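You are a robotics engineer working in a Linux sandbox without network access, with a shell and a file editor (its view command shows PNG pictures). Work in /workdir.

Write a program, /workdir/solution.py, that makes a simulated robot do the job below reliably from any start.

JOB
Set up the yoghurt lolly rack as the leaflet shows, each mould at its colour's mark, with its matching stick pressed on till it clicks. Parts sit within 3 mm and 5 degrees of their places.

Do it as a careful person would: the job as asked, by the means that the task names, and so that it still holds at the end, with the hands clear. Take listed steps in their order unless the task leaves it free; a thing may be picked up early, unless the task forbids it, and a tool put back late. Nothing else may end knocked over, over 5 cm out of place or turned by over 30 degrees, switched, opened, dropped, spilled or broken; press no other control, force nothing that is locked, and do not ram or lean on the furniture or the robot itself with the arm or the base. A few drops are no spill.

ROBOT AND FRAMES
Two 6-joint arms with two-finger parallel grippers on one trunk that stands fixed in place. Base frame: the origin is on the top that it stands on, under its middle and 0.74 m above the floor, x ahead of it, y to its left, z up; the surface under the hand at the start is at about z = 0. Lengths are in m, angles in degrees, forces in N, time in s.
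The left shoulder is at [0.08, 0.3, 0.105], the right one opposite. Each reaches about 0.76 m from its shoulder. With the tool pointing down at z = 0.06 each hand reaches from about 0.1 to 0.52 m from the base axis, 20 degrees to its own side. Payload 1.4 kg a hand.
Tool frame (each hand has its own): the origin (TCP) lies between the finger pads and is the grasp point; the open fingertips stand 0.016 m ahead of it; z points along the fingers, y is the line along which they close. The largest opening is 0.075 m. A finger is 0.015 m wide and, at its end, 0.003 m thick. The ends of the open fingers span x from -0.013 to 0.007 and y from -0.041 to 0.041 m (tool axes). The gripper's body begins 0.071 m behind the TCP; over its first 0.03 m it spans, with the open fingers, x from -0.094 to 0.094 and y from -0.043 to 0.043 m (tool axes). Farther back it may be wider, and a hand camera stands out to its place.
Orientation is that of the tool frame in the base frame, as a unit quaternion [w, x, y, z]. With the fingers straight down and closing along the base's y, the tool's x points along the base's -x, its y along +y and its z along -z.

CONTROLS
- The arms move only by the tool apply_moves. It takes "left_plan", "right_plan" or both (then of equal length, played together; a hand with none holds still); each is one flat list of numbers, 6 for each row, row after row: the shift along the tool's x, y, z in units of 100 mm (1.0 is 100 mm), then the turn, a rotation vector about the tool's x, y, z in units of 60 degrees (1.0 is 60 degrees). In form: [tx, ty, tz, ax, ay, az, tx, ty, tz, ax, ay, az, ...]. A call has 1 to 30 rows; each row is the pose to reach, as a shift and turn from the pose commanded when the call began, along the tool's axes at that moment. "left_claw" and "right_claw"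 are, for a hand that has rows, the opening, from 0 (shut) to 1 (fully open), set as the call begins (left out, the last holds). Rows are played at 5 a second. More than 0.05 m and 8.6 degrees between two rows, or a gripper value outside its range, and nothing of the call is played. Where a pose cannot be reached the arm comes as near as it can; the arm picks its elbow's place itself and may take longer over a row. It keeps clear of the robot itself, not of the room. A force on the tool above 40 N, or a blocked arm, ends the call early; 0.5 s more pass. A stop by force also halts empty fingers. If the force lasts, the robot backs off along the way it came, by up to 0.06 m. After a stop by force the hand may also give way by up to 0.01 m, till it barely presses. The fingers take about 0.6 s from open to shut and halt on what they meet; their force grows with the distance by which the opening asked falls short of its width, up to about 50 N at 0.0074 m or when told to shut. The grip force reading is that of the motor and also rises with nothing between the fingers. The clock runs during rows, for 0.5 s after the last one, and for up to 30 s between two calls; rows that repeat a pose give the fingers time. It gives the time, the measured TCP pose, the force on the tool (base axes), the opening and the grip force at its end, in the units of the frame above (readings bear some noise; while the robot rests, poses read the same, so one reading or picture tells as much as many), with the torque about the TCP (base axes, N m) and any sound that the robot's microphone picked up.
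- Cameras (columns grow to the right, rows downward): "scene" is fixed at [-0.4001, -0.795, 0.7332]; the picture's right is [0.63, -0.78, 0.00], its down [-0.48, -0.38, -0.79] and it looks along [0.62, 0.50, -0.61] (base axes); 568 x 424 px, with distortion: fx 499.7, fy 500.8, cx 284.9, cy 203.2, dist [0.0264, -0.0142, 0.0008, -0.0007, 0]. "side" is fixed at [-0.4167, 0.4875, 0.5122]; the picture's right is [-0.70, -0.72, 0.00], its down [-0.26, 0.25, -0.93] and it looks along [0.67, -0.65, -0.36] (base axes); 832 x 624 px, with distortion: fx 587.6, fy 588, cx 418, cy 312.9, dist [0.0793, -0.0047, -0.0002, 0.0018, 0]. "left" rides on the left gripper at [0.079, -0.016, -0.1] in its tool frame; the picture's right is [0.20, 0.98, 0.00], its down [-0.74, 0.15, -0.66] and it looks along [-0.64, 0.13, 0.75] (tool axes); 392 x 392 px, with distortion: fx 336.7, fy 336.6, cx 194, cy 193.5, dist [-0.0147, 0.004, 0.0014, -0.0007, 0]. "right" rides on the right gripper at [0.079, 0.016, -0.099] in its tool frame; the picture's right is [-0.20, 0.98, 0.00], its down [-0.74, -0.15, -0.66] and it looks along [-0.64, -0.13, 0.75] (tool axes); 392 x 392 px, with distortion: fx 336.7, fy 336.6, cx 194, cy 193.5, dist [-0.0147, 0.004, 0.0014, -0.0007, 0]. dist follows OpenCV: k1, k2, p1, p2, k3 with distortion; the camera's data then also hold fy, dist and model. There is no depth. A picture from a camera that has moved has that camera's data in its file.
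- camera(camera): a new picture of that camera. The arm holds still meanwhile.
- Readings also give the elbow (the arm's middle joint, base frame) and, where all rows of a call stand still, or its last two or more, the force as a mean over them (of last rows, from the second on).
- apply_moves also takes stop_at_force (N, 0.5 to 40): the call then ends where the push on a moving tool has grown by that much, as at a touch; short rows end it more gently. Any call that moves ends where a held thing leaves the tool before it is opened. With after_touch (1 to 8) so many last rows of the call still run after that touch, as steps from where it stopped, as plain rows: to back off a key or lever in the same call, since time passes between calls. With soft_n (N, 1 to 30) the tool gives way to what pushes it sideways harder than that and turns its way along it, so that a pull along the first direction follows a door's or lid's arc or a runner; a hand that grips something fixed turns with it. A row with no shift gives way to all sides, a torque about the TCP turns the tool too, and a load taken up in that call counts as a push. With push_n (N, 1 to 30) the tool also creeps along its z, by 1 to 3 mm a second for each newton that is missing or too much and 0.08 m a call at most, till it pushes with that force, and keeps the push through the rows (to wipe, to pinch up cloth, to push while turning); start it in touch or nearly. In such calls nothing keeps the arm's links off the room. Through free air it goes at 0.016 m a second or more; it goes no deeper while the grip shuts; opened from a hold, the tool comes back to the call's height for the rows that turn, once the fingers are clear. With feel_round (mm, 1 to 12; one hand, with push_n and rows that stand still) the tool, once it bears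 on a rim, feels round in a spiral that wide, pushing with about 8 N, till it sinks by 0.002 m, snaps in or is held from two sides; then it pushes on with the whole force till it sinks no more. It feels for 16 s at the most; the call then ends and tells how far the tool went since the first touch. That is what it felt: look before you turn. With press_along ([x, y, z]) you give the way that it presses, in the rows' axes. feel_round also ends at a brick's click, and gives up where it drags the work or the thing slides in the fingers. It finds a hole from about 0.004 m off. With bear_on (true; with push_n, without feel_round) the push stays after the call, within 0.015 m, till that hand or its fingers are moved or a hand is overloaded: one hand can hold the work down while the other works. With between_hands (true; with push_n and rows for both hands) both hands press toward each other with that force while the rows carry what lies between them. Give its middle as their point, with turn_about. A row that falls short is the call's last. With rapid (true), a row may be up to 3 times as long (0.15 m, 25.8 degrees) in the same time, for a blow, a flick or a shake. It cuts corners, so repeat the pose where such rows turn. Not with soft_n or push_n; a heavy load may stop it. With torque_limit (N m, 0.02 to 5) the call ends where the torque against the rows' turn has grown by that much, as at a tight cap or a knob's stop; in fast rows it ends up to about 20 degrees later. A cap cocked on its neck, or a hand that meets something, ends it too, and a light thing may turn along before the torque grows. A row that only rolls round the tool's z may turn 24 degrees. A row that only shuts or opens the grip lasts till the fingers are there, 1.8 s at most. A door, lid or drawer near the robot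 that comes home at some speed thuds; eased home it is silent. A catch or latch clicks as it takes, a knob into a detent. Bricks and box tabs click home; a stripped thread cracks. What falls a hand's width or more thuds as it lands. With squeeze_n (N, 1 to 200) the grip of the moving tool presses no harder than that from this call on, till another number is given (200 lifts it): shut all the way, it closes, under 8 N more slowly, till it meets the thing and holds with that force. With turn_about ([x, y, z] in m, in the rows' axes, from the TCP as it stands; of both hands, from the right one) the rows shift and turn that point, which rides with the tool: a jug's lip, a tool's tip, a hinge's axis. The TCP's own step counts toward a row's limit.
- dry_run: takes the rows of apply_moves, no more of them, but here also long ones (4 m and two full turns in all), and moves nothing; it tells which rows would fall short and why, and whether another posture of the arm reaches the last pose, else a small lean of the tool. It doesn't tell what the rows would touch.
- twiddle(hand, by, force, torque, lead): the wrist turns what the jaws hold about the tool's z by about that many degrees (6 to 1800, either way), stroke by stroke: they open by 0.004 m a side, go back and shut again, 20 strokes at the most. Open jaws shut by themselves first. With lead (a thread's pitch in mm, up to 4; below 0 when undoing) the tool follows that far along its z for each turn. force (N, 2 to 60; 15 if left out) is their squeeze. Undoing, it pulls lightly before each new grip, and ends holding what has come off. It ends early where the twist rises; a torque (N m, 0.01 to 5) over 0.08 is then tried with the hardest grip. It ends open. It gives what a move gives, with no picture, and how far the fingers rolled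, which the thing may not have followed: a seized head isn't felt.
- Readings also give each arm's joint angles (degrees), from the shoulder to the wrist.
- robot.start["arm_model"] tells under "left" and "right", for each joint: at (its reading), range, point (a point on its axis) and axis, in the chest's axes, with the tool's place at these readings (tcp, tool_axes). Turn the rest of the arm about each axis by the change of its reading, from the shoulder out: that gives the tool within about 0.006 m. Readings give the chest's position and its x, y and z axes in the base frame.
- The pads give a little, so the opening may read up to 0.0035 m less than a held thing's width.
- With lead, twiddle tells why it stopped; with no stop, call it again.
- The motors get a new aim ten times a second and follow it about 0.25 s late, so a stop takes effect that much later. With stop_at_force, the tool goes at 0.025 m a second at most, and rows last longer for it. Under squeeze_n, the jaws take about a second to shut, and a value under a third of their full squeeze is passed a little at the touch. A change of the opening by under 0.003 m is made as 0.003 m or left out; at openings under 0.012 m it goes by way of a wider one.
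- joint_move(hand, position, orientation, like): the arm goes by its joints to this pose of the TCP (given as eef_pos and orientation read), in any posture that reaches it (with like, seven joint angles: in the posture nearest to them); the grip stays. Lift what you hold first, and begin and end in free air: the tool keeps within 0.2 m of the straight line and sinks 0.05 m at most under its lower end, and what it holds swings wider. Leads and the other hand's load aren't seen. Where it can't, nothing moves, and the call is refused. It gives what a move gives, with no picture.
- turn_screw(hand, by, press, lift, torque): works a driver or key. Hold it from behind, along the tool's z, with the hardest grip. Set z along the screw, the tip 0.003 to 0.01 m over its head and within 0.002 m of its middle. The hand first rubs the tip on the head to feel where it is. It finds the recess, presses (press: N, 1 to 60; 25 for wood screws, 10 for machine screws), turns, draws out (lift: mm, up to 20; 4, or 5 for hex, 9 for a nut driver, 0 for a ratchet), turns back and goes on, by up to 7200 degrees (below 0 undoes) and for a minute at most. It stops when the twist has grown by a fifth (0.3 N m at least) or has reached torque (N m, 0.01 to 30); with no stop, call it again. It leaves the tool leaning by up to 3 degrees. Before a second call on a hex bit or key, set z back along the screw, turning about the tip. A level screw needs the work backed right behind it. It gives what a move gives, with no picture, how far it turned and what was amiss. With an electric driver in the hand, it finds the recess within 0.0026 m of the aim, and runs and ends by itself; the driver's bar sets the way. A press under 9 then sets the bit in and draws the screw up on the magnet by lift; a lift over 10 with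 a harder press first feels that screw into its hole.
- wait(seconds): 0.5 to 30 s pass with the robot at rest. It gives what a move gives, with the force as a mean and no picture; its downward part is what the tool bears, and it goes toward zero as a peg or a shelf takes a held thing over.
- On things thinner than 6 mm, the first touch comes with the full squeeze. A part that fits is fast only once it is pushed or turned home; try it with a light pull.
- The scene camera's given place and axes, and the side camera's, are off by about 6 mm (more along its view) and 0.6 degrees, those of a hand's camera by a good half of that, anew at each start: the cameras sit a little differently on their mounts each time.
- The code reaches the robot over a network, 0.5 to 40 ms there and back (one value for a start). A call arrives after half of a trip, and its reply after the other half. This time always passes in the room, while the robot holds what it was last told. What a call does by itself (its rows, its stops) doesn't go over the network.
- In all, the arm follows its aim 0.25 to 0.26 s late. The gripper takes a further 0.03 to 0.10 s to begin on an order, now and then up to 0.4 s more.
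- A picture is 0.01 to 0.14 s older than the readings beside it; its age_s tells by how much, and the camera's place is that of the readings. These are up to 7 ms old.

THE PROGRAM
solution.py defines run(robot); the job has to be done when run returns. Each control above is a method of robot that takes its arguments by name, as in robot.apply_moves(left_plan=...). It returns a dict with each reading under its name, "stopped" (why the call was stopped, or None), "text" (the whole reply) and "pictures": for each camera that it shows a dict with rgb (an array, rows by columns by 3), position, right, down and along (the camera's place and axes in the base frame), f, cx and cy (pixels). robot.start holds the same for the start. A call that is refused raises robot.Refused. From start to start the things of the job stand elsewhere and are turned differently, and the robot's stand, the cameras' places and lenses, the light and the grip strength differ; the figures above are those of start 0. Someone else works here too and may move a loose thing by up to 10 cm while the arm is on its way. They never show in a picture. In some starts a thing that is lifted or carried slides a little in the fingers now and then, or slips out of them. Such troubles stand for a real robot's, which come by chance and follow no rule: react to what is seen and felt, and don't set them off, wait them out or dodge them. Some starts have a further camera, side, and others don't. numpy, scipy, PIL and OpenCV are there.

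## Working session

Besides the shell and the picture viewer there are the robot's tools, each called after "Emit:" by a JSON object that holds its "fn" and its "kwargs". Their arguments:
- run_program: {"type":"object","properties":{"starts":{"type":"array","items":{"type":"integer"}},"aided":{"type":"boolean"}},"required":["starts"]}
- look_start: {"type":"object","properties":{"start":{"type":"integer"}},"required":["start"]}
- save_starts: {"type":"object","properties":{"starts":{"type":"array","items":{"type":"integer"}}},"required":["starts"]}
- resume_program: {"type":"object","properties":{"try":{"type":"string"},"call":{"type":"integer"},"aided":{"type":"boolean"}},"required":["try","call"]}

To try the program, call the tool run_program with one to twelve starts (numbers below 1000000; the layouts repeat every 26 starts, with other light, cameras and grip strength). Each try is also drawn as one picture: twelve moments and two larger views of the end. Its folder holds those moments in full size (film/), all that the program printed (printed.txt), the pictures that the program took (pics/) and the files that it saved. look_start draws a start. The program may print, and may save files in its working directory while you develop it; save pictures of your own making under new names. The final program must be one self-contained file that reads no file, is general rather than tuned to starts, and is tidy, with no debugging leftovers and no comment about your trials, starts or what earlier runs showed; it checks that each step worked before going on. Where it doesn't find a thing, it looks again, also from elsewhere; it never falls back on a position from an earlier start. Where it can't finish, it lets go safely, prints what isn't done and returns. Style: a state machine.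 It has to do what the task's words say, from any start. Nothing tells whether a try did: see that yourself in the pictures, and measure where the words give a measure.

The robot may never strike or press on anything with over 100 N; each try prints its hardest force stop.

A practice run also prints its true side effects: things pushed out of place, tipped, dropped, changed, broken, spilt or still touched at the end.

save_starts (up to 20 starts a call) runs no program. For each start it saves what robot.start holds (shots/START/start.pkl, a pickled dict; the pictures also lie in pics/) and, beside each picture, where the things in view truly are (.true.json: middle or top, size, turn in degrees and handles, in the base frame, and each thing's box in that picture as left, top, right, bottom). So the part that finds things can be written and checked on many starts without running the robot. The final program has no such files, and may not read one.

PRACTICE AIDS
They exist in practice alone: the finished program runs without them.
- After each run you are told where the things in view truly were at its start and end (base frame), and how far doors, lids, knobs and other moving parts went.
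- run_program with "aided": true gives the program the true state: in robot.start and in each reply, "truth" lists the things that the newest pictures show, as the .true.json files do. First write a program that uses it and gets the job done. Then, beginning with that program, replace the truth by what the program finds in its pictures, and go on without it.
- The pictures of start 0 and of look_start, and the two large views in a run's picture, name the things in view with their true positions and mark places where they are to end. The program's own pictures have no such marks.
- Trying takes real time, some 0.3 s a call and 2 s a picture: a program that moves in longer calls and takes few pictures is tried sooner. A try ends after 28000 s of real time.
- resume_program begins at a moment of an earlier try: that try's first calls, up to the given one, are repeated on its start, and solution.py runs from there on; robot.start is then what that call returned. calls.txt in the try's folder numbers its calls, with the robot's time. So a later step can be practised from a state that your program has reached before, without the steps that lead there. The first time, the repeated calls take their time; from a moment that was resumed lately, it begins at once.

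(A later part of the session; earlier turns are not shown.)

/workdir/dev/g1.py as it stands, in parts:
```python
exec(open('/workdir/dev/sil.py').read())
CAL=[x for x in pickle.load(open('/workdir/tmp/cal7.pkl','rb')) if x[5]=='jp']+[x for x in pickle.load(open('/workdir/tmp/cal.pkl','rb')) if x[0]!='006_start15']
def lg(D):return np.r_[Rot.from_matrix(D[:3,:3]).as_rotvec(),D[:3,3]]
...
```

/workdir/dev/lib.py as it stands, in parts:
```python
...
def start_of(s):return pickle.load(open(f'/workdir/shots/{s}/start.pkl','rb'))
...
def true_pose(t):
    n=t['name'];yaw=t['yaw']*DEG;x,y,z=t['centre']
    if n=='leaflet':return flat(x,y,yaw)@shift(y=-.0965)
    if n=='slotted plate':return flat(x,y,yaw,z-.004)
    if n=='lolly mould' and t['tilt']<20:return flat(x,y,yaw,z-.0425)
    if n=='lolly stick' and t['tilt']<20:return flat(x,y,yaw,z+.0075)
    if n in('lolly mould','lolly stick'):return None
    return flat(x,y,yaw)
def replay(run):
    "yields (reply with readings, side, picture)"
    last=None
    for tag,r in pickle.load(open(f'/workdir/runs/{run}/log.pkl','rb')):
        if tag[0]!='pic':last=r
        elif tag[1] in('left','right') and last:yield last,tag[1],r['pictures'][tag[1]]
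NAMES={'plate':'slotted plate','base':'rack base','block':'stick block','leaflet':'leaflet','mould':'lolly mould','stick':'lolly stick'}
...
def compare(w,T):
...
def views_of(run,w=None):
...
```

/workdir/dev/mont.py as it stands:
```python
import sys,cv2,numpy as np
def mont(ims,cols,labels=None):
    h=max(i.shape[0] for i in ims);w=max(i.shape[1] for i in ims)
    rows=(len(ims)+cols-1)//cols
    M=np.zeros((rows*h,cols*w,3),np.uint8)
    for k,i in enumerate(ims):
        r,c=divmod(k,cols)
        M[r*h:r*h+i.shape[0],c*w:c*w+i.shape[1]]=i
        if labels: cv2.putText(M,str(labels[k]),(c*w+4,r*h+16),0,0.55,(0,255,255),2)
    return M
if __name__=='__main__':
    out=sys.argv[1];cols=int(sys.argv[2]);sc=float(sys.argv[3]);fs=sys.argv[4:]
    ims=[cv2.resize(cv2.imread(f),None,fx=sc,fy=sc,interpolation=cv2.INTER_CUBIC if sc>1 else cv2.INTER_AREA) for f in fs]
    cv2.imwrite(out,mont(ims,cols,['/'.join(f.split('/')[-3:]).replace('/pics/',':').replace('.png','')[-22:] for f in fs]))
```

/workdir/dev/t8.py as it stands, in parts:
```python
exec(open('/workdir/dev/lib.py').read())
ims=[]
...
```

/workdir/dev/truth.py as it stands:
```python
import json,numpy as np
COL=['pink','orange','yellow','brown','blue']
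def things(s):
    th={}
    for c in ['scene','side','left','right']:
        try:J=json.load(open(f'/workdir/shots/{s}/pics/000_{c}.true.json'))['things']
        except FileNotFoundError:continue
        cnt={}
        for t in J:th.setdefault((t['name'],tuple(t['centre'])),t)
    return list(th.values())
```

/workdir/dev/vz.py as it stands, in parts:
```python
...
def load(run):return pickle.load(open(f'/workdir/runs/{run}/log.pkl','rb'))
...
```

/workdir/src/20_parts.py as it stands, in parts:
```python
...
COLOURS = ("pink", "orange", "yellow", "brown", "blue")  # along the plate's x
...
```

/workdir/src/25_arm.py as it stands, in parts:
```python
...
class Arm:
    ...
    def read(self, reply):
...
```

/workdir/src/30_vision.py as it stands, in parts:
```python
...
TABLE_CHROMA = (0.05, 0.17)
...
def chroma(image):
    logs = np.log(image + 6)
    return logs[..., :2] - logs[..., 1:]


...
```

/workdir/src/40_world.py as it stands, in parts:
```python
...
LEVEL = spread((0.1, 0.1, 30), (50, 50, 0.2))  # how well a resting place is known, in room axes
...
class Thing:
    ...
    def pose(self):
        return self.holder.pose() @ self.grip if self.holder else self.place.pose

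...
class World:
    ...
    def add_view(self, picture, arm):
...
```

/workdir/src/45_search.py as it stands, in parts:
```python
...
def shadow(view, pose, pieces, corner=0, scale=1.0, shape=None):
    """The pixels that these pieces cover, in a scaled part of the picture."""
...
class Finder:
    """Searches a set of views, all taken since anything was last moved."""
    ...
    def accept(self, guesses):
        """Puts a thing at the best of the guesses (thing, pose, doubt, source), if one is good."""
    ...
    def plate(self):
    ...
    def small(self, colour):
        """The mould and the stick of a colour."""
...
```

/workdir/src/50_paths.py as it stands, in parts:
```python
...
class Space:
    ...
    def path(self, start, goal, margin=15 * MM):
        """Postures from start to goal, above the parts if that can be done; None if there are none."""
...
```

View /workdir/tmp/a.png

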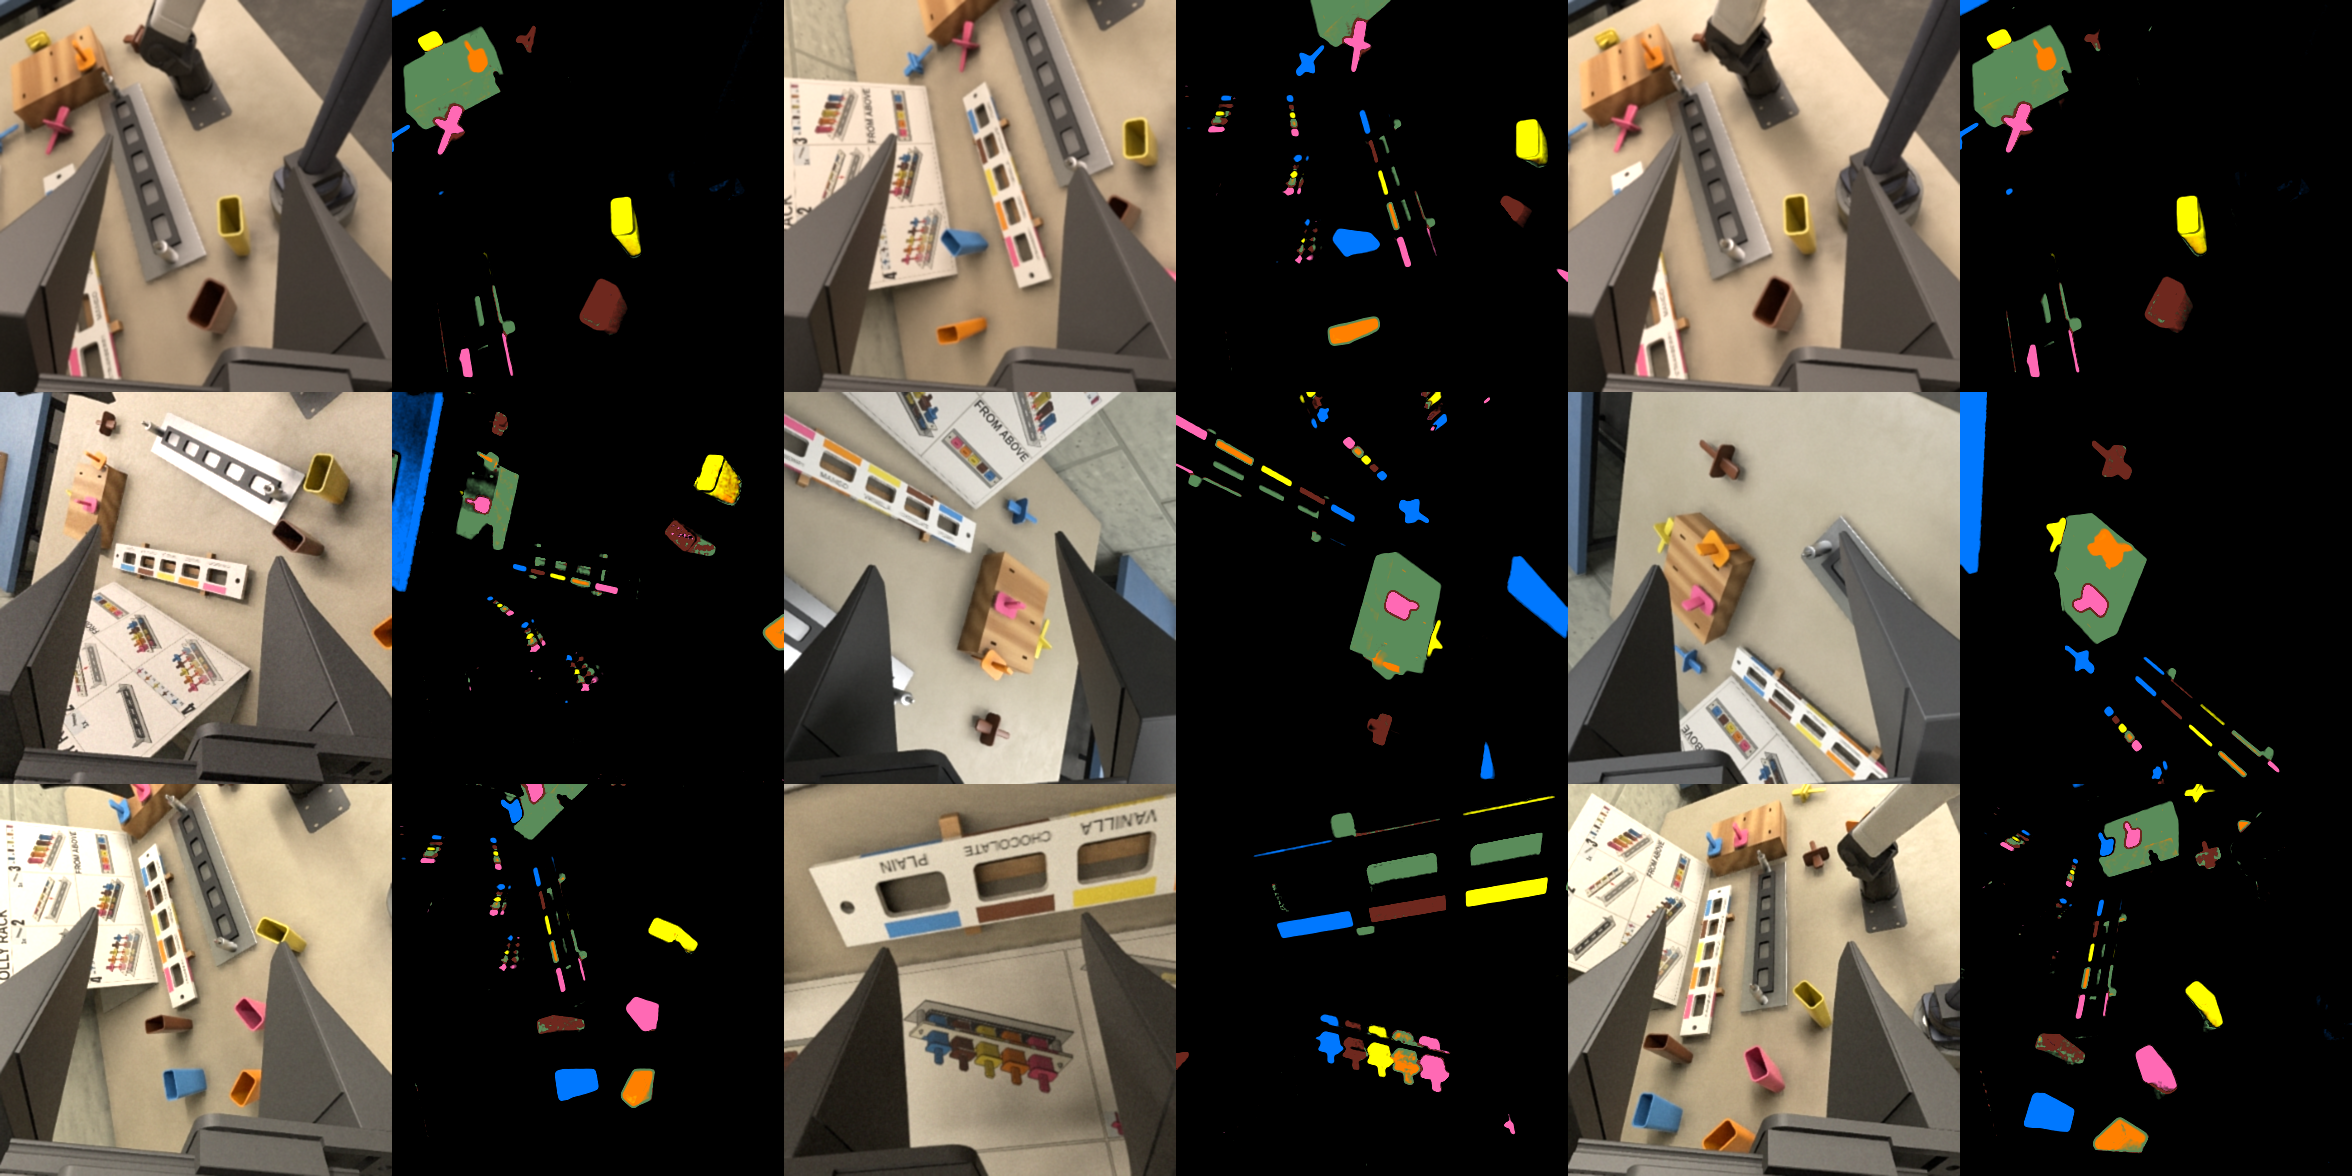

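```bash
cd /workdir && rm -f tmp/*.png; cat > dev/t9.py <<'E'
exec(open('/workdir/dev/lib.py').read())
D={}
for run in ['008_start0','008_start3','008_start10','008_start11','007_start4','007_start21','006_start15']:
    s=int(run.split('start')[1])%26
    if run[2]=='8':w,V=views_of(run)
    else:
        w=World(start_of(s));V=[]
        for i,(r,side,pic) in enumerate(replay(run)):
            if i%2==0:arm=w.arms[side=='right'];arm.read(r);V.append(w.add_view(pic,arm))
    f=Finder(w,V);f.plate();T=true_things(s)
    for th in(w.leaflet,w.base,w.block):f.accept([(th,true_pose([t for t in T if t['name']==NAMES[th.kind]][0]),LEVEL)])
    for c in COLOURS:f.small(c)
    print(run,compare(w,T))
    for v in V:
        tint=chroma(v.image);k=(np.linalg.norm(tint-TABLE_CHROMA,axis=-1)<.2)&(v.image[...,1]>70)&~v.covered
        if k.sum()<500:continue
        ref=np.median(v.image[k],0);im=v.image/ref;S={}
        for th in w.things:
            if th.place and(th.colour or th is w.block):S[th]=shadow(v,th.pose,th.model.pieces)
        for th,m in S.items():
            if not any(p is th.place for p,_,_ in v.sightings):continue
            o=np.max([x for t,x in S.items() if t is not th and t is not w.block]+[m*0],0);m=(cv2.erode(m,np.ones((5,5),np.uint8))>0)&~v.covered&(cv2.dilate(o,np.ones((7,7),np.uint8))==0)
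            if th.kind=='stick' and th.pose[2,2]>.9:m&=cv2.erode(shadow(v,th.pose,th.model.pieces[::3]),np.ones((5,5),np.uint8))>0
            px=im[m]
            if len(px):D.setdefault(th.colour or 'wood',[]).append(px[np.random.randint(0,len(px),300)])
        px=im[~v.covered];D.setdefault('all',[]).append(px[np.random.randint(0,len(px),600)])
D={k:np.vstack(x) for k,x in D.items()};pickle.dump(D,open('/workdir/tmp/colours.pkl','wb'))
E
python dev/t9.py; cat > dev/t10.py <<'E'
import pickle,numpy as np,cv2,sys;sys.path.insert(0,'dev')
from mont import mont
D=pickle.load(open('tmp/colours.pkl','rb'));pal=dict(all=(170,170,170),wood=(0,120,0),pink=(180,105,255),orange=(0,128,255),yellow=(0,200,200),brown=(30,40,110),blue=(255,120,0))
def plot(fx,fy,xr,yr):
    im=np.full((620,620,3),255,np.uint8)
    for t in np.arange(-2,2.1,.2):
        u=int((t-xr[0])/(xr[1]-xr[0])*620);cv2.line(im,(u,0),(u,619),(230,230,230));cv2.putText(im,'%.1f'%t,(u,612),0,.35,0);u=int((yr[1]-t)/(yr[1]-yr[0])*620);cv2.line(im,(0,u),(619,u),(230,230,230));cv2.putText(im,'%.1f'%t,(0,u),0,.35,0)
    for k in pal:
        p=D[k][np.random.randint(0,len(D[k]),6000 if k!='all' else 30000)];u=((fx(p)-xr[0])/(xr[1]-xr[0])*620).astype(int).clip(0,619);v=((yr[1]-fy(p))/(yr[1]-yr[0])*620).astype(int).clip(0,619);im[v,u]=pal[k]
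    return im
L=lambda p:np.log(p+.04)
cv2.imwrite('tmp/a.png',mont([plot(lambda p:L(p)[:,0]-L(p)[:,1],lambda p:L(p)[:,1]-L(p)[:,2],(-.9,1.3),(-.8,1.6)),plot(lambda p:p[:,0]-p[:,1],lambda p:p[:,1]-p[:,2],(-.7,.9),(-.7,1.1)),plot(lambda p:p[:,0],lambda p:p[:,0]-p[:,2],(0,1.9),(-.2,1.5))],3))
E
python dev/t10.py
```

```text
008_start0 shift [-0.006 -0.005] scale 0.999 orange stick:MISSING
008_start3 shift [0.002 0.005] scale 0.997 orange mould:MISSING yellow stick:[-2.  0.  2.] yaw-14 tilt2/2
008_start10 shift [-0.009 -0.   ] scale 1.000 orange mould:MISSING yellow mould:MISSING pink mould:[4. 2. 1.] yaw4 tilt6/88 brown mould:[ 2.  5. -1.] yaw1 tilt0/0
008_start11 shift [-0.002  0.006] scale 0.995 brown mould:MISSING orange stick:MISSING
007_start4 shift [ 0.008 -0.002] scale 0.998 orange stick:MISSING
007_start21 shift [-0.005  0.004] scale 0.992 base:MISSING block:MISSING yellow mould:MISSING brown mould:MISSING pink stick:MISSING orange stick:MISSING
006_start15 shift [-0.011 -0.007] scale 0.998 pink mould:MISSING orange stick:MISSING yellow stick:MISSING brown stick:MISSING orange mould:[-2.  3. -1.] yaw21 tilt0/0
```

View /workdir/tmp/a.png

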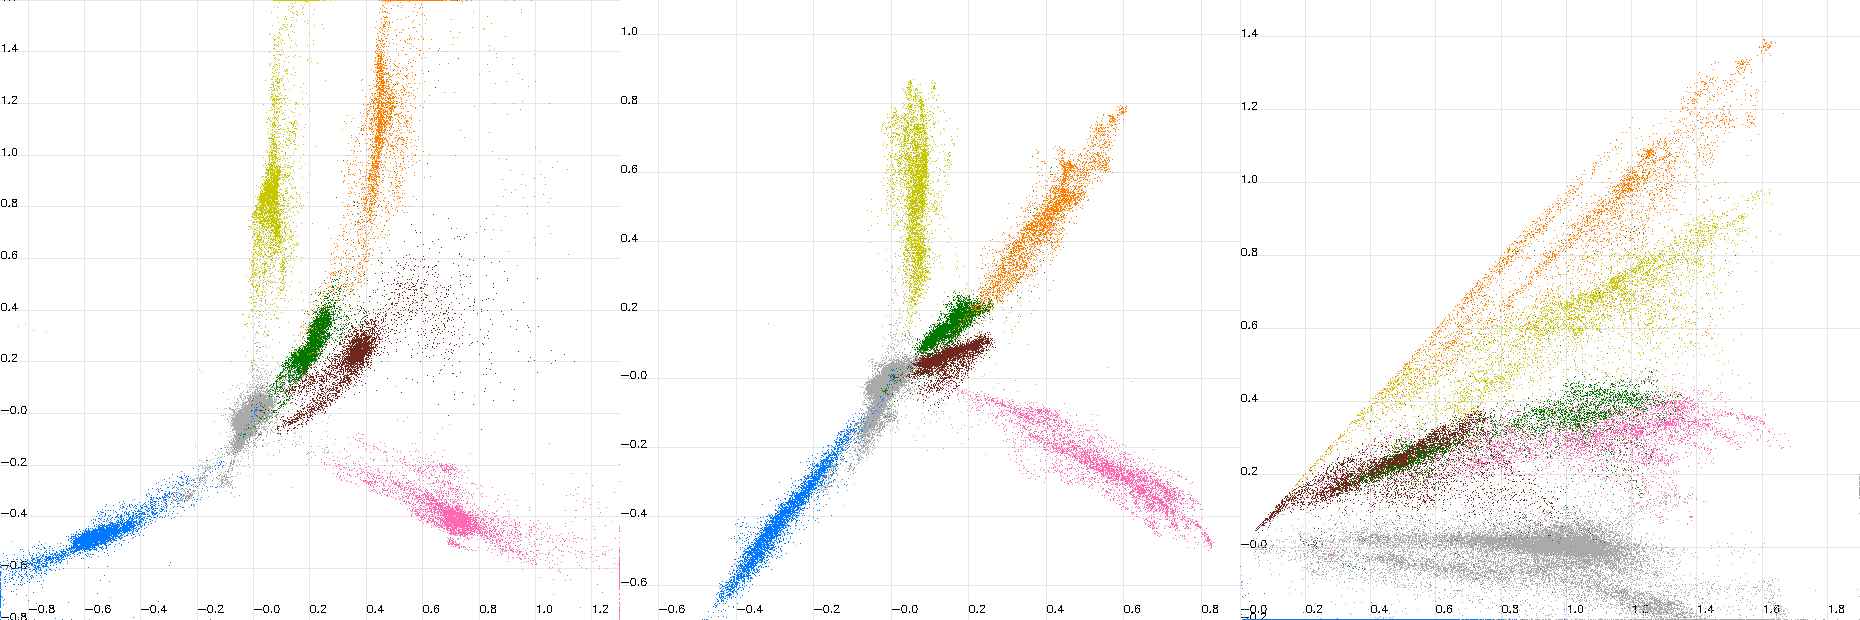

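```bash
cd /workdir && ls -la . src dev && cat src/00* 2>/dev/null; cat src/10_geometry.py src/20_parts.py src/25_arm.py
```

```text
.:
total 120
drwxr-xr-x  9 agent agent  4096 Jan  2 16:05 .
drwxr-xr-x 22 root  root   4096 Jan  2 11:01 ..
-rw-r--r--  1 agent agent   153 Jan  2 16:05 build.py
drwxr-xr-x  2 agent agent  4096 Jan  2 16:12 dev
drwxr-xr-x  2 agent agent  4096 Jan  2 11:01 pics
drwxr-xr-x 14 agent agent  4096 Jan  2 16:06 runs
drwxr-xr-x 34 agent agent  4096 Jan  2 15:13 shots
-rw-r--r--  1 agent agent 75863 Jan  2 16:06 solution.py
drwxr-xr-x  2 agent agent  4096 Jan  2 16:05 src
drwxr-xr-x  3 agent agent  4096 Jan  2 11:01 start0
drwxr-xr-x  2 agent agent  4096 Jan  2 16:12 tmp

dev:
total 160
drwxr-xr-x 2 agent agent 4096 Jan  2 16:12 .
drwxr-xr-x 9 agent agent 4096 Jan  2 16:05 ..
-rw-r--r-- 1 agent agent  552 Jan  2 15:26 c1.py
-rw-r--r-- 1 agent agent 1193 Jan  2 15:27 c2.py
-rw-r--r-- 1 agent agent 1115 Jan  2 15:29 c3.py
-rw-r--r-- 1 agent agent 4004 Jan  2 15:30 c4.py
-rw-r--r-- 1 agent agent  457 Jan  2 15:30 c5.py
-rw-r--r-- 1 agent agent  662 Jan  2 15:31 c6.py
-rw-r--r-- 1 agent agent  730 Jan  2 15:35 c7.py
-rw-r--r-- 1 agent agent 1433 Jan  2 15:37 colstat.py
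-rw-r--r-- 1 agent agent  678 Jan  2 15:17 e1.py
-rw-r--r-- 1 agent agent 1095 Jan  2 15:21 e2.py
-rw-r--r-- 1 agent agent 1519 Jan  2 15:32 e3.py
-rw-r--r-- 1 agent agent 6467 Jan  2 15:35 edge0.py
-rw-r--r-- 1 agent agent 3986 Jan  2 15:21 explib.py
-rw-r--r-- 1 agent agent 2808 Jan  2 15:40 f1.py
-rw-r--r-- 1 agent agent  988 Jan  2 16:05 fake.py
-rw-r--r-- 1 agent agent 5075 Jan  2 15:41 g1.py
-rw-r--r-- 1 agent agent 1695 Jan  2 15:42 g2.py
-rw-r--r-- 1 agent agent  989 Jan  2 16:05 hooks.py
-rw-r--r-- 1 agent agent 2084 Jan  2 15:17 kin.py
-rw-r--r-- 1 agent agent 4413 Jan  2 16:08 lib.py
-rw-r--r-- 1 agent agent  761 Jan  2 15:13 mont.py
-rw-r--r-- 1 agent agent 1021 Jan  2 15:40 sil.py
-rw-r--r-- 1 agent agent  778 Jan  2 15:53 t1.py
-rw-r--r-- 1 agent agent 1119 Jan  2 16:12 t10.py
-rw-r--r-- 1 agent agent 1382 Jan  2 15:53 t2.py
-rw-r--r-- 1 agent agent 1988 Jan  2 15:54 t3.py
-rw-r--r-- 1 agent agent 1829 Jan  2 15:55 t4.py
-rw-r--r-- 1 agent agent  494 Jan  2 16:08 t5.py
-rw-r--r-- 1 agent agent  658 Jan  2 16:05 t6.py
-rw-r--r-- 1 agent agent  274 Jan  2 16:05 t7.py
-rw-r--r-- 1 agent agent 1092 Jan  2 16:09 t8.py
-rw-r--r-- 1 agent agent 1714 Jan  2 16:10 t9.py
-rw-r--r-- 1 agent agent  380 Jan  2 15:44 truth.py
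-rw-r--r-- 1 agent agent 1396 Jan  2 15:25 vz.py
-rw-r--r-- 1 agent agent  419 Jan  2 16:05 x_survey.py

src:
total 100
drwxr-xr-x 2 agent agent  4096 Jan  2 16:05 .
drwxr-xr-x 9 agent agent  4096 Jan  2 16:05 ..
-rw-r--r-- 1 agent agent  4553 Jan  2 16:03 10_geometry.py
-rw-r--r-- 1 agent agent  4336 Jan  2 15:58 20_parts.py
-rw-r--r-- 1 agent agent  8232 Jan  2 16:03 25_arm.py
-rw-r--r-- 1 agent agent 15142 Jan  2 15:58 30_vision.py
-rw-r--r-- 1 agent agent  9665 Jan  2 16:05 40_world.py
-rw-r--r-- 1 agent agent 12044 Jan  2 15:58 45_search.py
-rw-r--r-- 1 agent agent  7123 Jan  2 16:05 50_paths.py
-rw-r--r-- 1 agent agent  6979 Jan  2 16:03 55_grasps.py
-rw-r--r-- 1 agent agent  6381 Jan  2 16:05 60_motion.py
"""Assembles the yoghurt lolly rack: plate on its posts, five moulds, five sticks.

The arms' readings are off by degrees, so every picture of a known part also
calibrates the arm that took it. Parts are found by fitting their outlines,
grasps and paths are planned against the parts found, and a state machine
checks each step before it takes the next.
"""
import itertools

import cv2
import numpy as np

# --------------------------------------------------------------------------
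# Rigid motions. Poses are 4 x 4 matrices; a twist is (rotation, shift).
# --------------------------------------------------------------------------

DEG = np.pi / 180
MM = 1e-3
X, Y, Z = 0, 1, 2


def shift(x=0.0, y=0.0, z=0.0):
    x, y, z = np.broadcast_arrays(x, y, z)
    pose = np.tile(np.eye(4), x.shape + (1, 1))
    pose[..., 0, 3], pose[..., 1, 3], pose[..., 2, 3] = x, y, z
    return pose


def turn(axis, angle):
    angle = np.asarray(angle, float)
    i, j = (axis + 1) % 3, (axis + 2) % 3
    pose = np.tile(np.eye(4), angle.shape + (1, 1))
    pose[..., i, i] = pose[..., j, j] = np.cos(angle)
    pose[..., j, i] = np.sin(angle)
    pose[..., i, j] = -pose[..., j, i]
    return pose


def flat(x, y, yaw, z=0.0):
    return shift(x, y, z) @ turn(Z, yaw)


def inverse(pose):
    result = np.array(pose)
    result[..., :3, :3] = np.swapaxes(pose[..., :3, :3], -1, -2)
    result[..., :3, 3:] = -result[..., :3, :3] @ pose[..., :3, 3:]
    return result


def apply(pose, points):
    return np.asarray(points) @ np.swapaxes(pose[..., :3, :3], -1, -2) + (
        pose[..., None, :3, 3] if pose.ndim > 2 else pose[:3, 3])


def from_twist(twist):
    pose = shift(*twist[3:])
    pose[:3, :3] = cv2.Rodrigues(np.array(twist[:3], float))[0]
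    return pose


def to_twist(pose):
    r = pose[:3, :3]
    axis = np.array([r[2, 1] - r[1, 2], r[0, 2] - r[2, 0], r[1, 0] - r[0, 1]]) / 2
    sine, cosine = np.linalg.norm(axis), (np.trace(r) - 1) / 2
    if cosine < -0.9:
        return np.r_[cv2.Rodrigues(np.array(r))[0].ravel(), pose[:3, 3]]
    return np.r_[axis * np.arctan2(sine, cosine) / max(sine, 1e-12), pose[:3, 3]]


def adjoint(pose):
    """Takes twists from the axes of `pose` to those of its parent."""
    r, (x, y, z) = pose[:3, :3], pose[:3, 3]
    result = np.zeros((6, 6))
    result[:3, :3] = result[3:, 3:] = r
    result[3:, :3] = np.array([[0, -z, y], [z, 0, -x], [-y, x, 0]]) @ r
    return result


def difference(a, b):
    """The distance and the angle between two poses."""
    twist = to_twist(inverse(a) @ b)
    return np.linalg.norm(twist[3:]), np.linalg.norm(twist[:3])


def between(a, b, share):
    return a @ from_twist(to_twist(inverse(a) @ b) * share)


def heading(pose):
    return np.arctan2(pose[1, 0], pose[0, 0])


def spread(degrees, millimetres):
    """The six standard deviations of a twist."""
    return np.r_[np.broadcast_to(degrees, 3) * DEG, np.broadcast_to(millimetres, 3) * MM]


def ramp(value, low, high):
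    return np.clip((value - low) / (high - low), 0, 1)


def unit(vectors):
    return vectors / np.maximum(np.linalg.norm(vectors, axis=-1, keepdims=True), 1e-12)



def cross(a, b):
    return a[..., [1, 2, 0]] * b[..., [2, 0, 1]] - a[..., [2, 0, 1]] * b[..., [1, 2, 0]]


def rotation_of(pose):
    return shift(*-pose[:3, 3]) @ pose


class Boxes:
    """A set of boxes with rounded corners."""

    def __init__(self, boxes):
        self.backs = inverse(np.array([pose for pose, _, _ in boxes]))
        self.halves = np.array([half for _, half, _ in boxes])
        self.radii = np.array([radius for _, _, radius in boxes])

    def distances(self, points, chosen=slice(None)):
        """Signed distances, one row for each chosen box."""
        beyond = np.abs(apply(self.backs[chosen], points)) - self.halves[chosen, None]
        x, y, z = np.moveaxis(beyond, -1, 0)
        outside = np.sqrt(np.maximum(x, 0) ** 2 + np.maximum(y, 0) ** 2 + np.maximum(z, 0) ** 2)
        inside = np.minimum(np.maximum(np.maximum(x, y), z), 0)
        return outside + inside - self.radii[chosen, None]

    def hide(self, eye, points, margin=1 * MM):
        """Which points lie in or behind a box, as seen from the eye."""
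        origins = apply(self.backs, eye[None])
        steps = apply(self.backs, points) - origins + 1e-12
        halves = (self.halves + 0.85 * self.radii[:, None] + margin)[:, None] * np.sign(steps)
        enter, leave = ((-halves - origins) / steps).max(-1), ((halves - origins) / steps).min(-1)
        return ((enter < leave) & (enter < 1) & (enter > 0)).any(0)


# --------------------------------------------------------------------------
# The parts, drawn in millimetres. x is a part's long side and z points up.
# --------------------------------------------------------------------------

COLOURS = ("pink", "orange", "yellow", "brown", "blue")  # along the plate's x
PITCH = 64 * MM
PLATE_ON_REST, PLATE_ON_POSTS, PLATE_THICKNESS = 14 * MM, 50 * MM, 8 * MM
POCKET_FLOOR = 7 * MM
MOULD_HEIGHT = 85 * MM
BLOCK_HEIGHT = 56 * MM
PLUG_DEPTH, STEM_LENGTH, HANDLE_HEIGHT = 6.5 * MM, 55.6 * MM, 39.5 * MM
LEAFLET_LEAN = 30 * DEG
SHEET = shift(z=5 * MM) @ turn(X, np.pi / 2 - LEAFLET_LEAN) @ shift(y=0.1485)  # in the leaflet
HALF_TURN = turn(Z, np.pi)


def box(size, centre, lean=0.0, radius=0.0):
    """A box with rounded corners: its pose, its half sizes and its radius."""
    return turn(X, lean) @ shift(*np.multiply(centre, MM)), np.multiply(size, MM / 2), radius * MM


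def ring(length, width, radius, z, steps=4):
    angles = (np.arange(4)[:, None] + np.linspace(0, 1, steps)) * np.pi / 2
    corners = np.array([(1, 1), (-1, 1), (-1, -1), (1, -1)])[:, None] * [
        length / 2 - radius, width / 2 - radius]
    points = (corners + radius * np.stack([np.cos(angles), np.sin(angles)], -1)).reshape(-1, 2)
    return np.c_[points, np.full(len(points), z)] * MM


def beads(start, end, count):
    """A row of balls (x, y, z, radius)."""
    return np.linspace(start, end, count) * MM


def mirrored(balls, *axes):
    for axis in axes:
        balls = np.vstack([balls, balls * np.where(np.arange(4) == axis, -1, 1)])
    return np.unique(balls, axis=0)


BOXES = {
    "mould": [box((43, 23, 42), (0, 0, 21)), box((48.5, 27.2, 43), (0, 0, 63.5))],
    "stick": [box((55.6, 34.3, 3.6), (0, 0, 1.8)), box((44, 21, 6.5), (0, 0, -3.25)),
              box((12, 3.4, 50), (0, 0, -30.6)), box((21, 7.7, 36), (0, 0, 21.5))],
    "plate": [box((374, 58, 8), (0, 0, 4))],
    "base": [box((380, 90, 6), (0, 0, 3)), box((320, 40, 14), (0, 0, 7))]
            + [box(size, (x, 0, size[2] / 2)) for x in (-174, 174)
               for size in ((18, 18, 50), (8, 8, 66))],
    "rest": [box((10, 80, 14), (x, 0, 7)) for x in (-97, 97)],
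    "block": [box((150, 190, 56), (0, 0, 28))],
    "leaflet": [box((420, 40, 297), (0, 20, 148.5), lean=-LEAFLET_LEAN),
                box((420, 150, 60), (0, 118, 30)), box((4000, 400, 4000), (0, 400, 0))],
}

BALLS = {
    "mould": mirrored(np.vstack([beads((9, 0, 10, 10), (11, 0, 72, 13.5), 6),
                                 beads((21, 10, 82, 3), (15.5, 6.5, 3, 3), 2)]), X, Y),
    "stick": mirrored(np.vstack([beads((24, 13, 1.8, 3), (0, 14, 1.8, 3), 3),
                                 beads((25, 0, 1.8, 3), (14, 0, -1, 6), 2),
                                 beads((3, 0, -12, 3), (2, 0, -53, 3), 5),
                                 beads((6, 0, 12, 4), (6, 0, 35.5, 4), 3)]), X, Y),
    "plate": mirrored(np.vstack([beads((0, y, 4, 4), (183, y, 4, 4), 14)
                                 for y in (0, 12, 25)]), X, Y),
}

# Convex pieces, whose joint outline is what a camera sees of a part.
PIECES = {
    "mould": [np.vstack([ring(37.4, 19.4, 5, 0), ring(48.5, 27.2, 6.9, 84.6)])],
    "stick": [np.vstack([ring(55.6, 34.3, 8.2, 0), ring(55.6, 34.3, 8.2, 3.6)]),
              np.vstack([ring(44.9, 21.9, 4, 0), ring(39.3, 18.5, 4, -6.5)]),
              np.vstack([ring(12.1, 3.4, 1.5, 0, 2), ring(12.1, 3.4, 1.5, -51.6, 2),
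                         ring(8, 2.4, 1, -55.6, 2)]),
              np.vstack([ring(18.1, 7.9, 2.5, 3.6, 3), ring(21.9, 7.7, 2.5, 35.4, 3),
                         ring(15.6, 6.3, 2, 39.5, 3)])],
}

FINGER = np.array([(4.8, 0.3, 16.3), (5.9, 2.6, 15.8), (-6.5, -0.2, 14.9), (8.9, -0.1, 8.3),
                   (6.1, 7.3, -11.2), (-25.9, 0.7, -7.3), (10.2, 4.3, -68), (5.3, 25.3, -54.5),
                   (-67.1, 2.7, -54.4), (4.4, 25.5, -68)]) * MM


def finger_pieces(gap):
    fingers = [(FINGER + [0, gap / 2, 0]) * [1, side, 1] for side in (1, -1)]
    return [piece for finger in fingers for piece in (finger[:6], finger[3:])]


# The camera pole in the middle of the robot, and the foot of each arm.
STAND = [box((0, 0, 90), (0, 0, 0), radius=52),
         (turn(Y, -21 * DEG) @ shift(z=0.5), np.array([0, 0, 0.42]), 0.035)]
FOOT = [box((0, 0, 120), (0, 0, 20), radius=42), box((80, 200, 6), (0, 0, 3))]


# --------------------------------------------------------------------------
# An arm: its ideal kinematics, its errors, and the room that it takes up.
# --------------------------------------------------------------------------

UPPER_ARM, FOREARM, WRIST = 0.264, (-0.06, 0.245), 0.074
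SHOULDER = (0.02, 0.105)
AXES = (Z, Y, Y, Y, X, Z)
LINKS = (shift(), shift(SHOULDER[0], 0, SHOULDER[1]), shift(z=UPPER_ARM),
         shift(FOREARM[0], 0, FOREARM[1]), shift(z=WRIST), shift(), shift(0.044, 0, 0.1663))
LOWER_LIMITS = np.array([-145, -86, 5, -86, -86, -116]) * DEG
UPPER_LIMITS = np.array([145, 116, 172, 86, 86, 116]) * DEG
STRAIGHT_ELBOW = 8 * DEG - np.arctan2(*FOREARM)
MASSES = ((1, 1.47, (0, 0, 0.132)), (2, 0.98, (-0.03, 0, 0.122)), (3, 0.47, (0, 0, 0.059)),
          (5, 1.05, (0.002, 0, 0.045)))  # link, kg, centre
OPEN = 0.075

# An arm's errors: a twist before each joint and before the tool, the camera's
# place on its mount, each joint's give under load, and the first joint's play.
TWISTS, MOUNT, GIVE, PLAY, ERROR_COUNT = slice(0, 42), slice(42, 48), slice(48, 54), 54, 55
USUAL_ERRORS = np.r_[np.zeros(48), np.array([0, 0.02, 0.2, 0.2, 0.8, 0, -0.08]) * DEG]
ERROR_SPREAD = np.r_[
    spread((0.7, 0.7, 2.2), (2, 2, 2)), np.tile(spread((0.4, 2.2, 0.4), 1.5), 3),
    spread((2.2, 0.4, 0.4), 1.5), spread((0.4, 0.4, 2.2), 1.5), spread(0.2, 1),
    spread(0.5, (3, 3, 5)), np.array([0.001, 0.08, 0.2, 0.3, 0.5, 0.3, 0.06]) * DEG]

# Balls that cover the links, and the hand in the tool's axes, with some room to spare.
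LINK_BALLS = (
    (1, beads((0, 0, 0, 52), (0, 0, 264, 52), 6)),
    (2, np.vstack([beads((-52, 0, 5, 54), (-60, 0, 200, 42), 5), beads((-60, 0, 245, 48), 0, 1)])),
    (3, np.vstack([beads((0, 0, 74, 41), (-60, 0, 74, 41), 3), beads((-45, 0, 30, 35), 0, 1)])),
    (6, np.vstack([beads((-44, 0, -135, 35), (-44, 0, -108, 35), 2), beads((0, 0, -125, 11), (50, 0, -112, 11), 3)]
        + [beads((x, -41, -78, 11), (x, 41, -78, 11), 5) for x in (-85, -57, -30, -5)])),
)
CAMERA_BALL = 24 * MM
FINGER_BALLS = np.vstack([
    beads((3.5, 1.6, 14.5, 1.7), (-6, 1.6, 14.5, 1.7), 3), beads((6, 2.3, 7, 2.5), (5, 3.6, -10, 3.8), 4),
    beads((-12, 2, 7, 2.2), (-25, 2.5, -8, 2.7), 3), beads((-34, 3.5, -19, 4), (-63, 5, -54, 5), 5),
    beads((3, 6, -20, 6), (0, 13, -56, 13), 4), beads((-15, 5, -22, 5), (-30, 9, -54, 9), 3)])


def finger_balls(gap):
    return mirrored(FINGER_BALLS + [0, gap / 2, 0, 0], Y)


def camera_pose(picture):
    left, _, right = np.linalg.svd(np.array([picture[axis] for axis in ("right", "down", "along")]).T)
    pose = shift(*picture["position"])
    pose[:3, :3] = left @ right
    return pose


class Arm:
    """Joint angles are those that the motors read; poses are true ones."""

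    def __init__(self, side, start):
        self.side = side
        self.foot = shift(*start["arm_model"][side]["point"][0][:2])
        self.given_mount = inverse(self.read_pose(start)) @ camera_pose(start["pictures"][side])
        self.q, self.sweep = np.zeros(6), 0.0
        self.held = None
        self.set_errors(USUAL_ERRORS)
        self.read(start)

    def set_errors(self, errors):
        self.errors = errors
        twists = errors[TWISTS].reshape(-1, 6)
        self.links = [link @ from_twist(twist) for link, twist in zip(LINKS, twists)]
        self.offsets = twists[np.arange(6), AXES]
        self.mount = self.given_mount @ from_twist(errors[MOUNT])

    def read_pose(self, reply):
        w, *vector = reply[self.side + "_orientation"]
        rotation = unit(np.array(vector)) * 2 * np.arctan2(np.linalg.norm(vector), w)
        return from_twist(np.r_[rotation, reply[self.side + "_eef_pos"]])

    def read(self, reply):
        self.reading = self.read_pose(reply)
        q = self.ideal_angles(self.reading)
        if abs(q[0] - self.q[0]) > 0.3 * DEG:
            self.sweep = np.sign(q[0] - self.q[0])
        self.q = q
        self.gap = reply[self.side + "_finger_gap"]
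        self.force = np.array(reply[self.side + "_contact_force"])

    def chain(self, q, links):
        frames, frame = [], self.foot
        for index, axis in enumerate(AXES):
            frame = frame @ links[index] @ turn(axis, q[..., index])
            frames.append(frame)
        return frames + [frame @ links[-1]]

    def ideal_pose(self, q):
        return self.chain(q, LINKS)[-1]

    def ideal_angles(self, pose):
        """Closed-form inverse kinematics; an arm that falls short has a straight elbow."""
        wrist = inverse(self.foot) @ pose @ inverse(LINKS[-1])
        x, y, z = np.moveaxis(wrist[..., :3, 3], -1, 0)
        swing = np.arctan2(y, x)
        local = turn(Z, -swing) @ wrist
        lean = -np.arcsin(np.clip(local[..., 1, 2], -1, 1))
        pitch = np.arctan2(local[..., 0, 2], local[..., 2, 2]) % (2 * np.pi)
        rest = turn(X, -lean) @ turn(Y, -pitch) @ local
        out = np.hypot(x, y) - SHOULDER[0] - WRIST * np.sin(pitch)
        up = z - SHOULDER[1] - WRIST * np.cos(pitch)
        forearm = np.hypot(*FOREARM)
        bend = np.arccos(np.clip((out ** 2 + up ** 2 - UPPER_ARM ** 2 - forearm ** 2)
                                 / (2 * UPPER_ARM * forearm), -1, 1))
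        shoulder = np.arctan2(out, up) - np.arctan2(forearm * np.sin(bend),
                                                    UPPER_ARM + forearm * np.cos(bend))
        elbow = bend - np.arctan2(*FOREARM)
        return np.stack([swing, shoulder, elbow, pitch - shoulder - elbow, lean,
                         np.arctan2(rest[..., 1, 0], rest[..., 0, 0])], -1)

    def loads(self, q):
        """The torque of gravity about each joint."""
        frames = self.chain(q, LINKS)
        torques = np.zeros(np.shape(q))
        for link, mass, centre in MASSES:
            point = frames[link] @ np.r_[centre, 1]
            for joint in range(1, link + 1):
                lever, axis = point - frames[joint][..., 3], frames[joint][..., AXES[joint]]
                torques[..., joint] += 9.81 * mass * (lever[..., 0] * axis[..., 1]
                                                      - lever[..., 1] * axis[..., 0])
        return torques

    def frames(self, q, sweep=0.0, loads=None):
        bent = q + self.errors[GIVE] * (self.loads(q) if loads is None else loads)
        bent[..., 0] += self.errors[PLAY] * sweep
        return self.chain(bent, self.links)

    def pose(self, q=None):
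        return (self.frames(self.q, self.sweep) if q is None else self.frames(q))[-1]

    def angles(self, pose, rounds=2):
        """The readings at which the tool truly has this pose, and whether it can."""
        aim = self.ideal_angles(pose)
        q = aim - self.offsets
        for _ in range(rounds):
            q = q + np.clip(aim - self.ideal_angles(self.pose(q)), -0.1, 0.1)
        possible = ((q > LOWER_LIMITS) & (q < UPPER_LIMITS)).all(-1)
        return q, possible & (np.minimum(q[..., 2], aim[..., 2]) > STRAIGHT_ELBOW)

    def camera_jacobian(self, q, sweep, loads):
        """The camera's true pose, and how it moves in its own axes with each error."""
        frames = self.frames(q, sweep, loads)
        camera = frames[-1] @ self.mount
        back = inverse(camera)
        blocks = [adjoint(back @ frame @ link) for frame, link in zip([self.foot] + frames, self.links)]
        joints = np.stack([block[:, axis] for block, axis in zip(blocks, AXES)], 1)
        return camera, np.hstack(blocks + [np.eye(6), joints * loads, joints[:, :1] * sweep])

    def bodies(self, gap):
        """The groups of balls that make up the arm, each with the link that carries it."""
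        camera = np.r_[self.given_mount[:3, 3], CAMERA_BALL][None]
        return [*LINK_BALLS, (6, camera), (6, finger_balls(gap))]

    def boxes(self):
        """The arm and its load as they stand, for the other arm to keep clear of."""
        frames = self.frames(self.q)
        balls = [(frames[link], ball) for link, group in self.bodies(self.gap)[:3] for ball in group]
        balls += [(frames[6], ball) for ball in np.array([(-44, 0, -90, 75), (79, 0, -99, 40), (-10, 0, -25, 65)]) * MM]
        return [(frame @ shift(*ball[:3]), np.zeros(3), ball[3]) for frame, ball in balls] + (
            self.held.boxes() if self.held else [])
```

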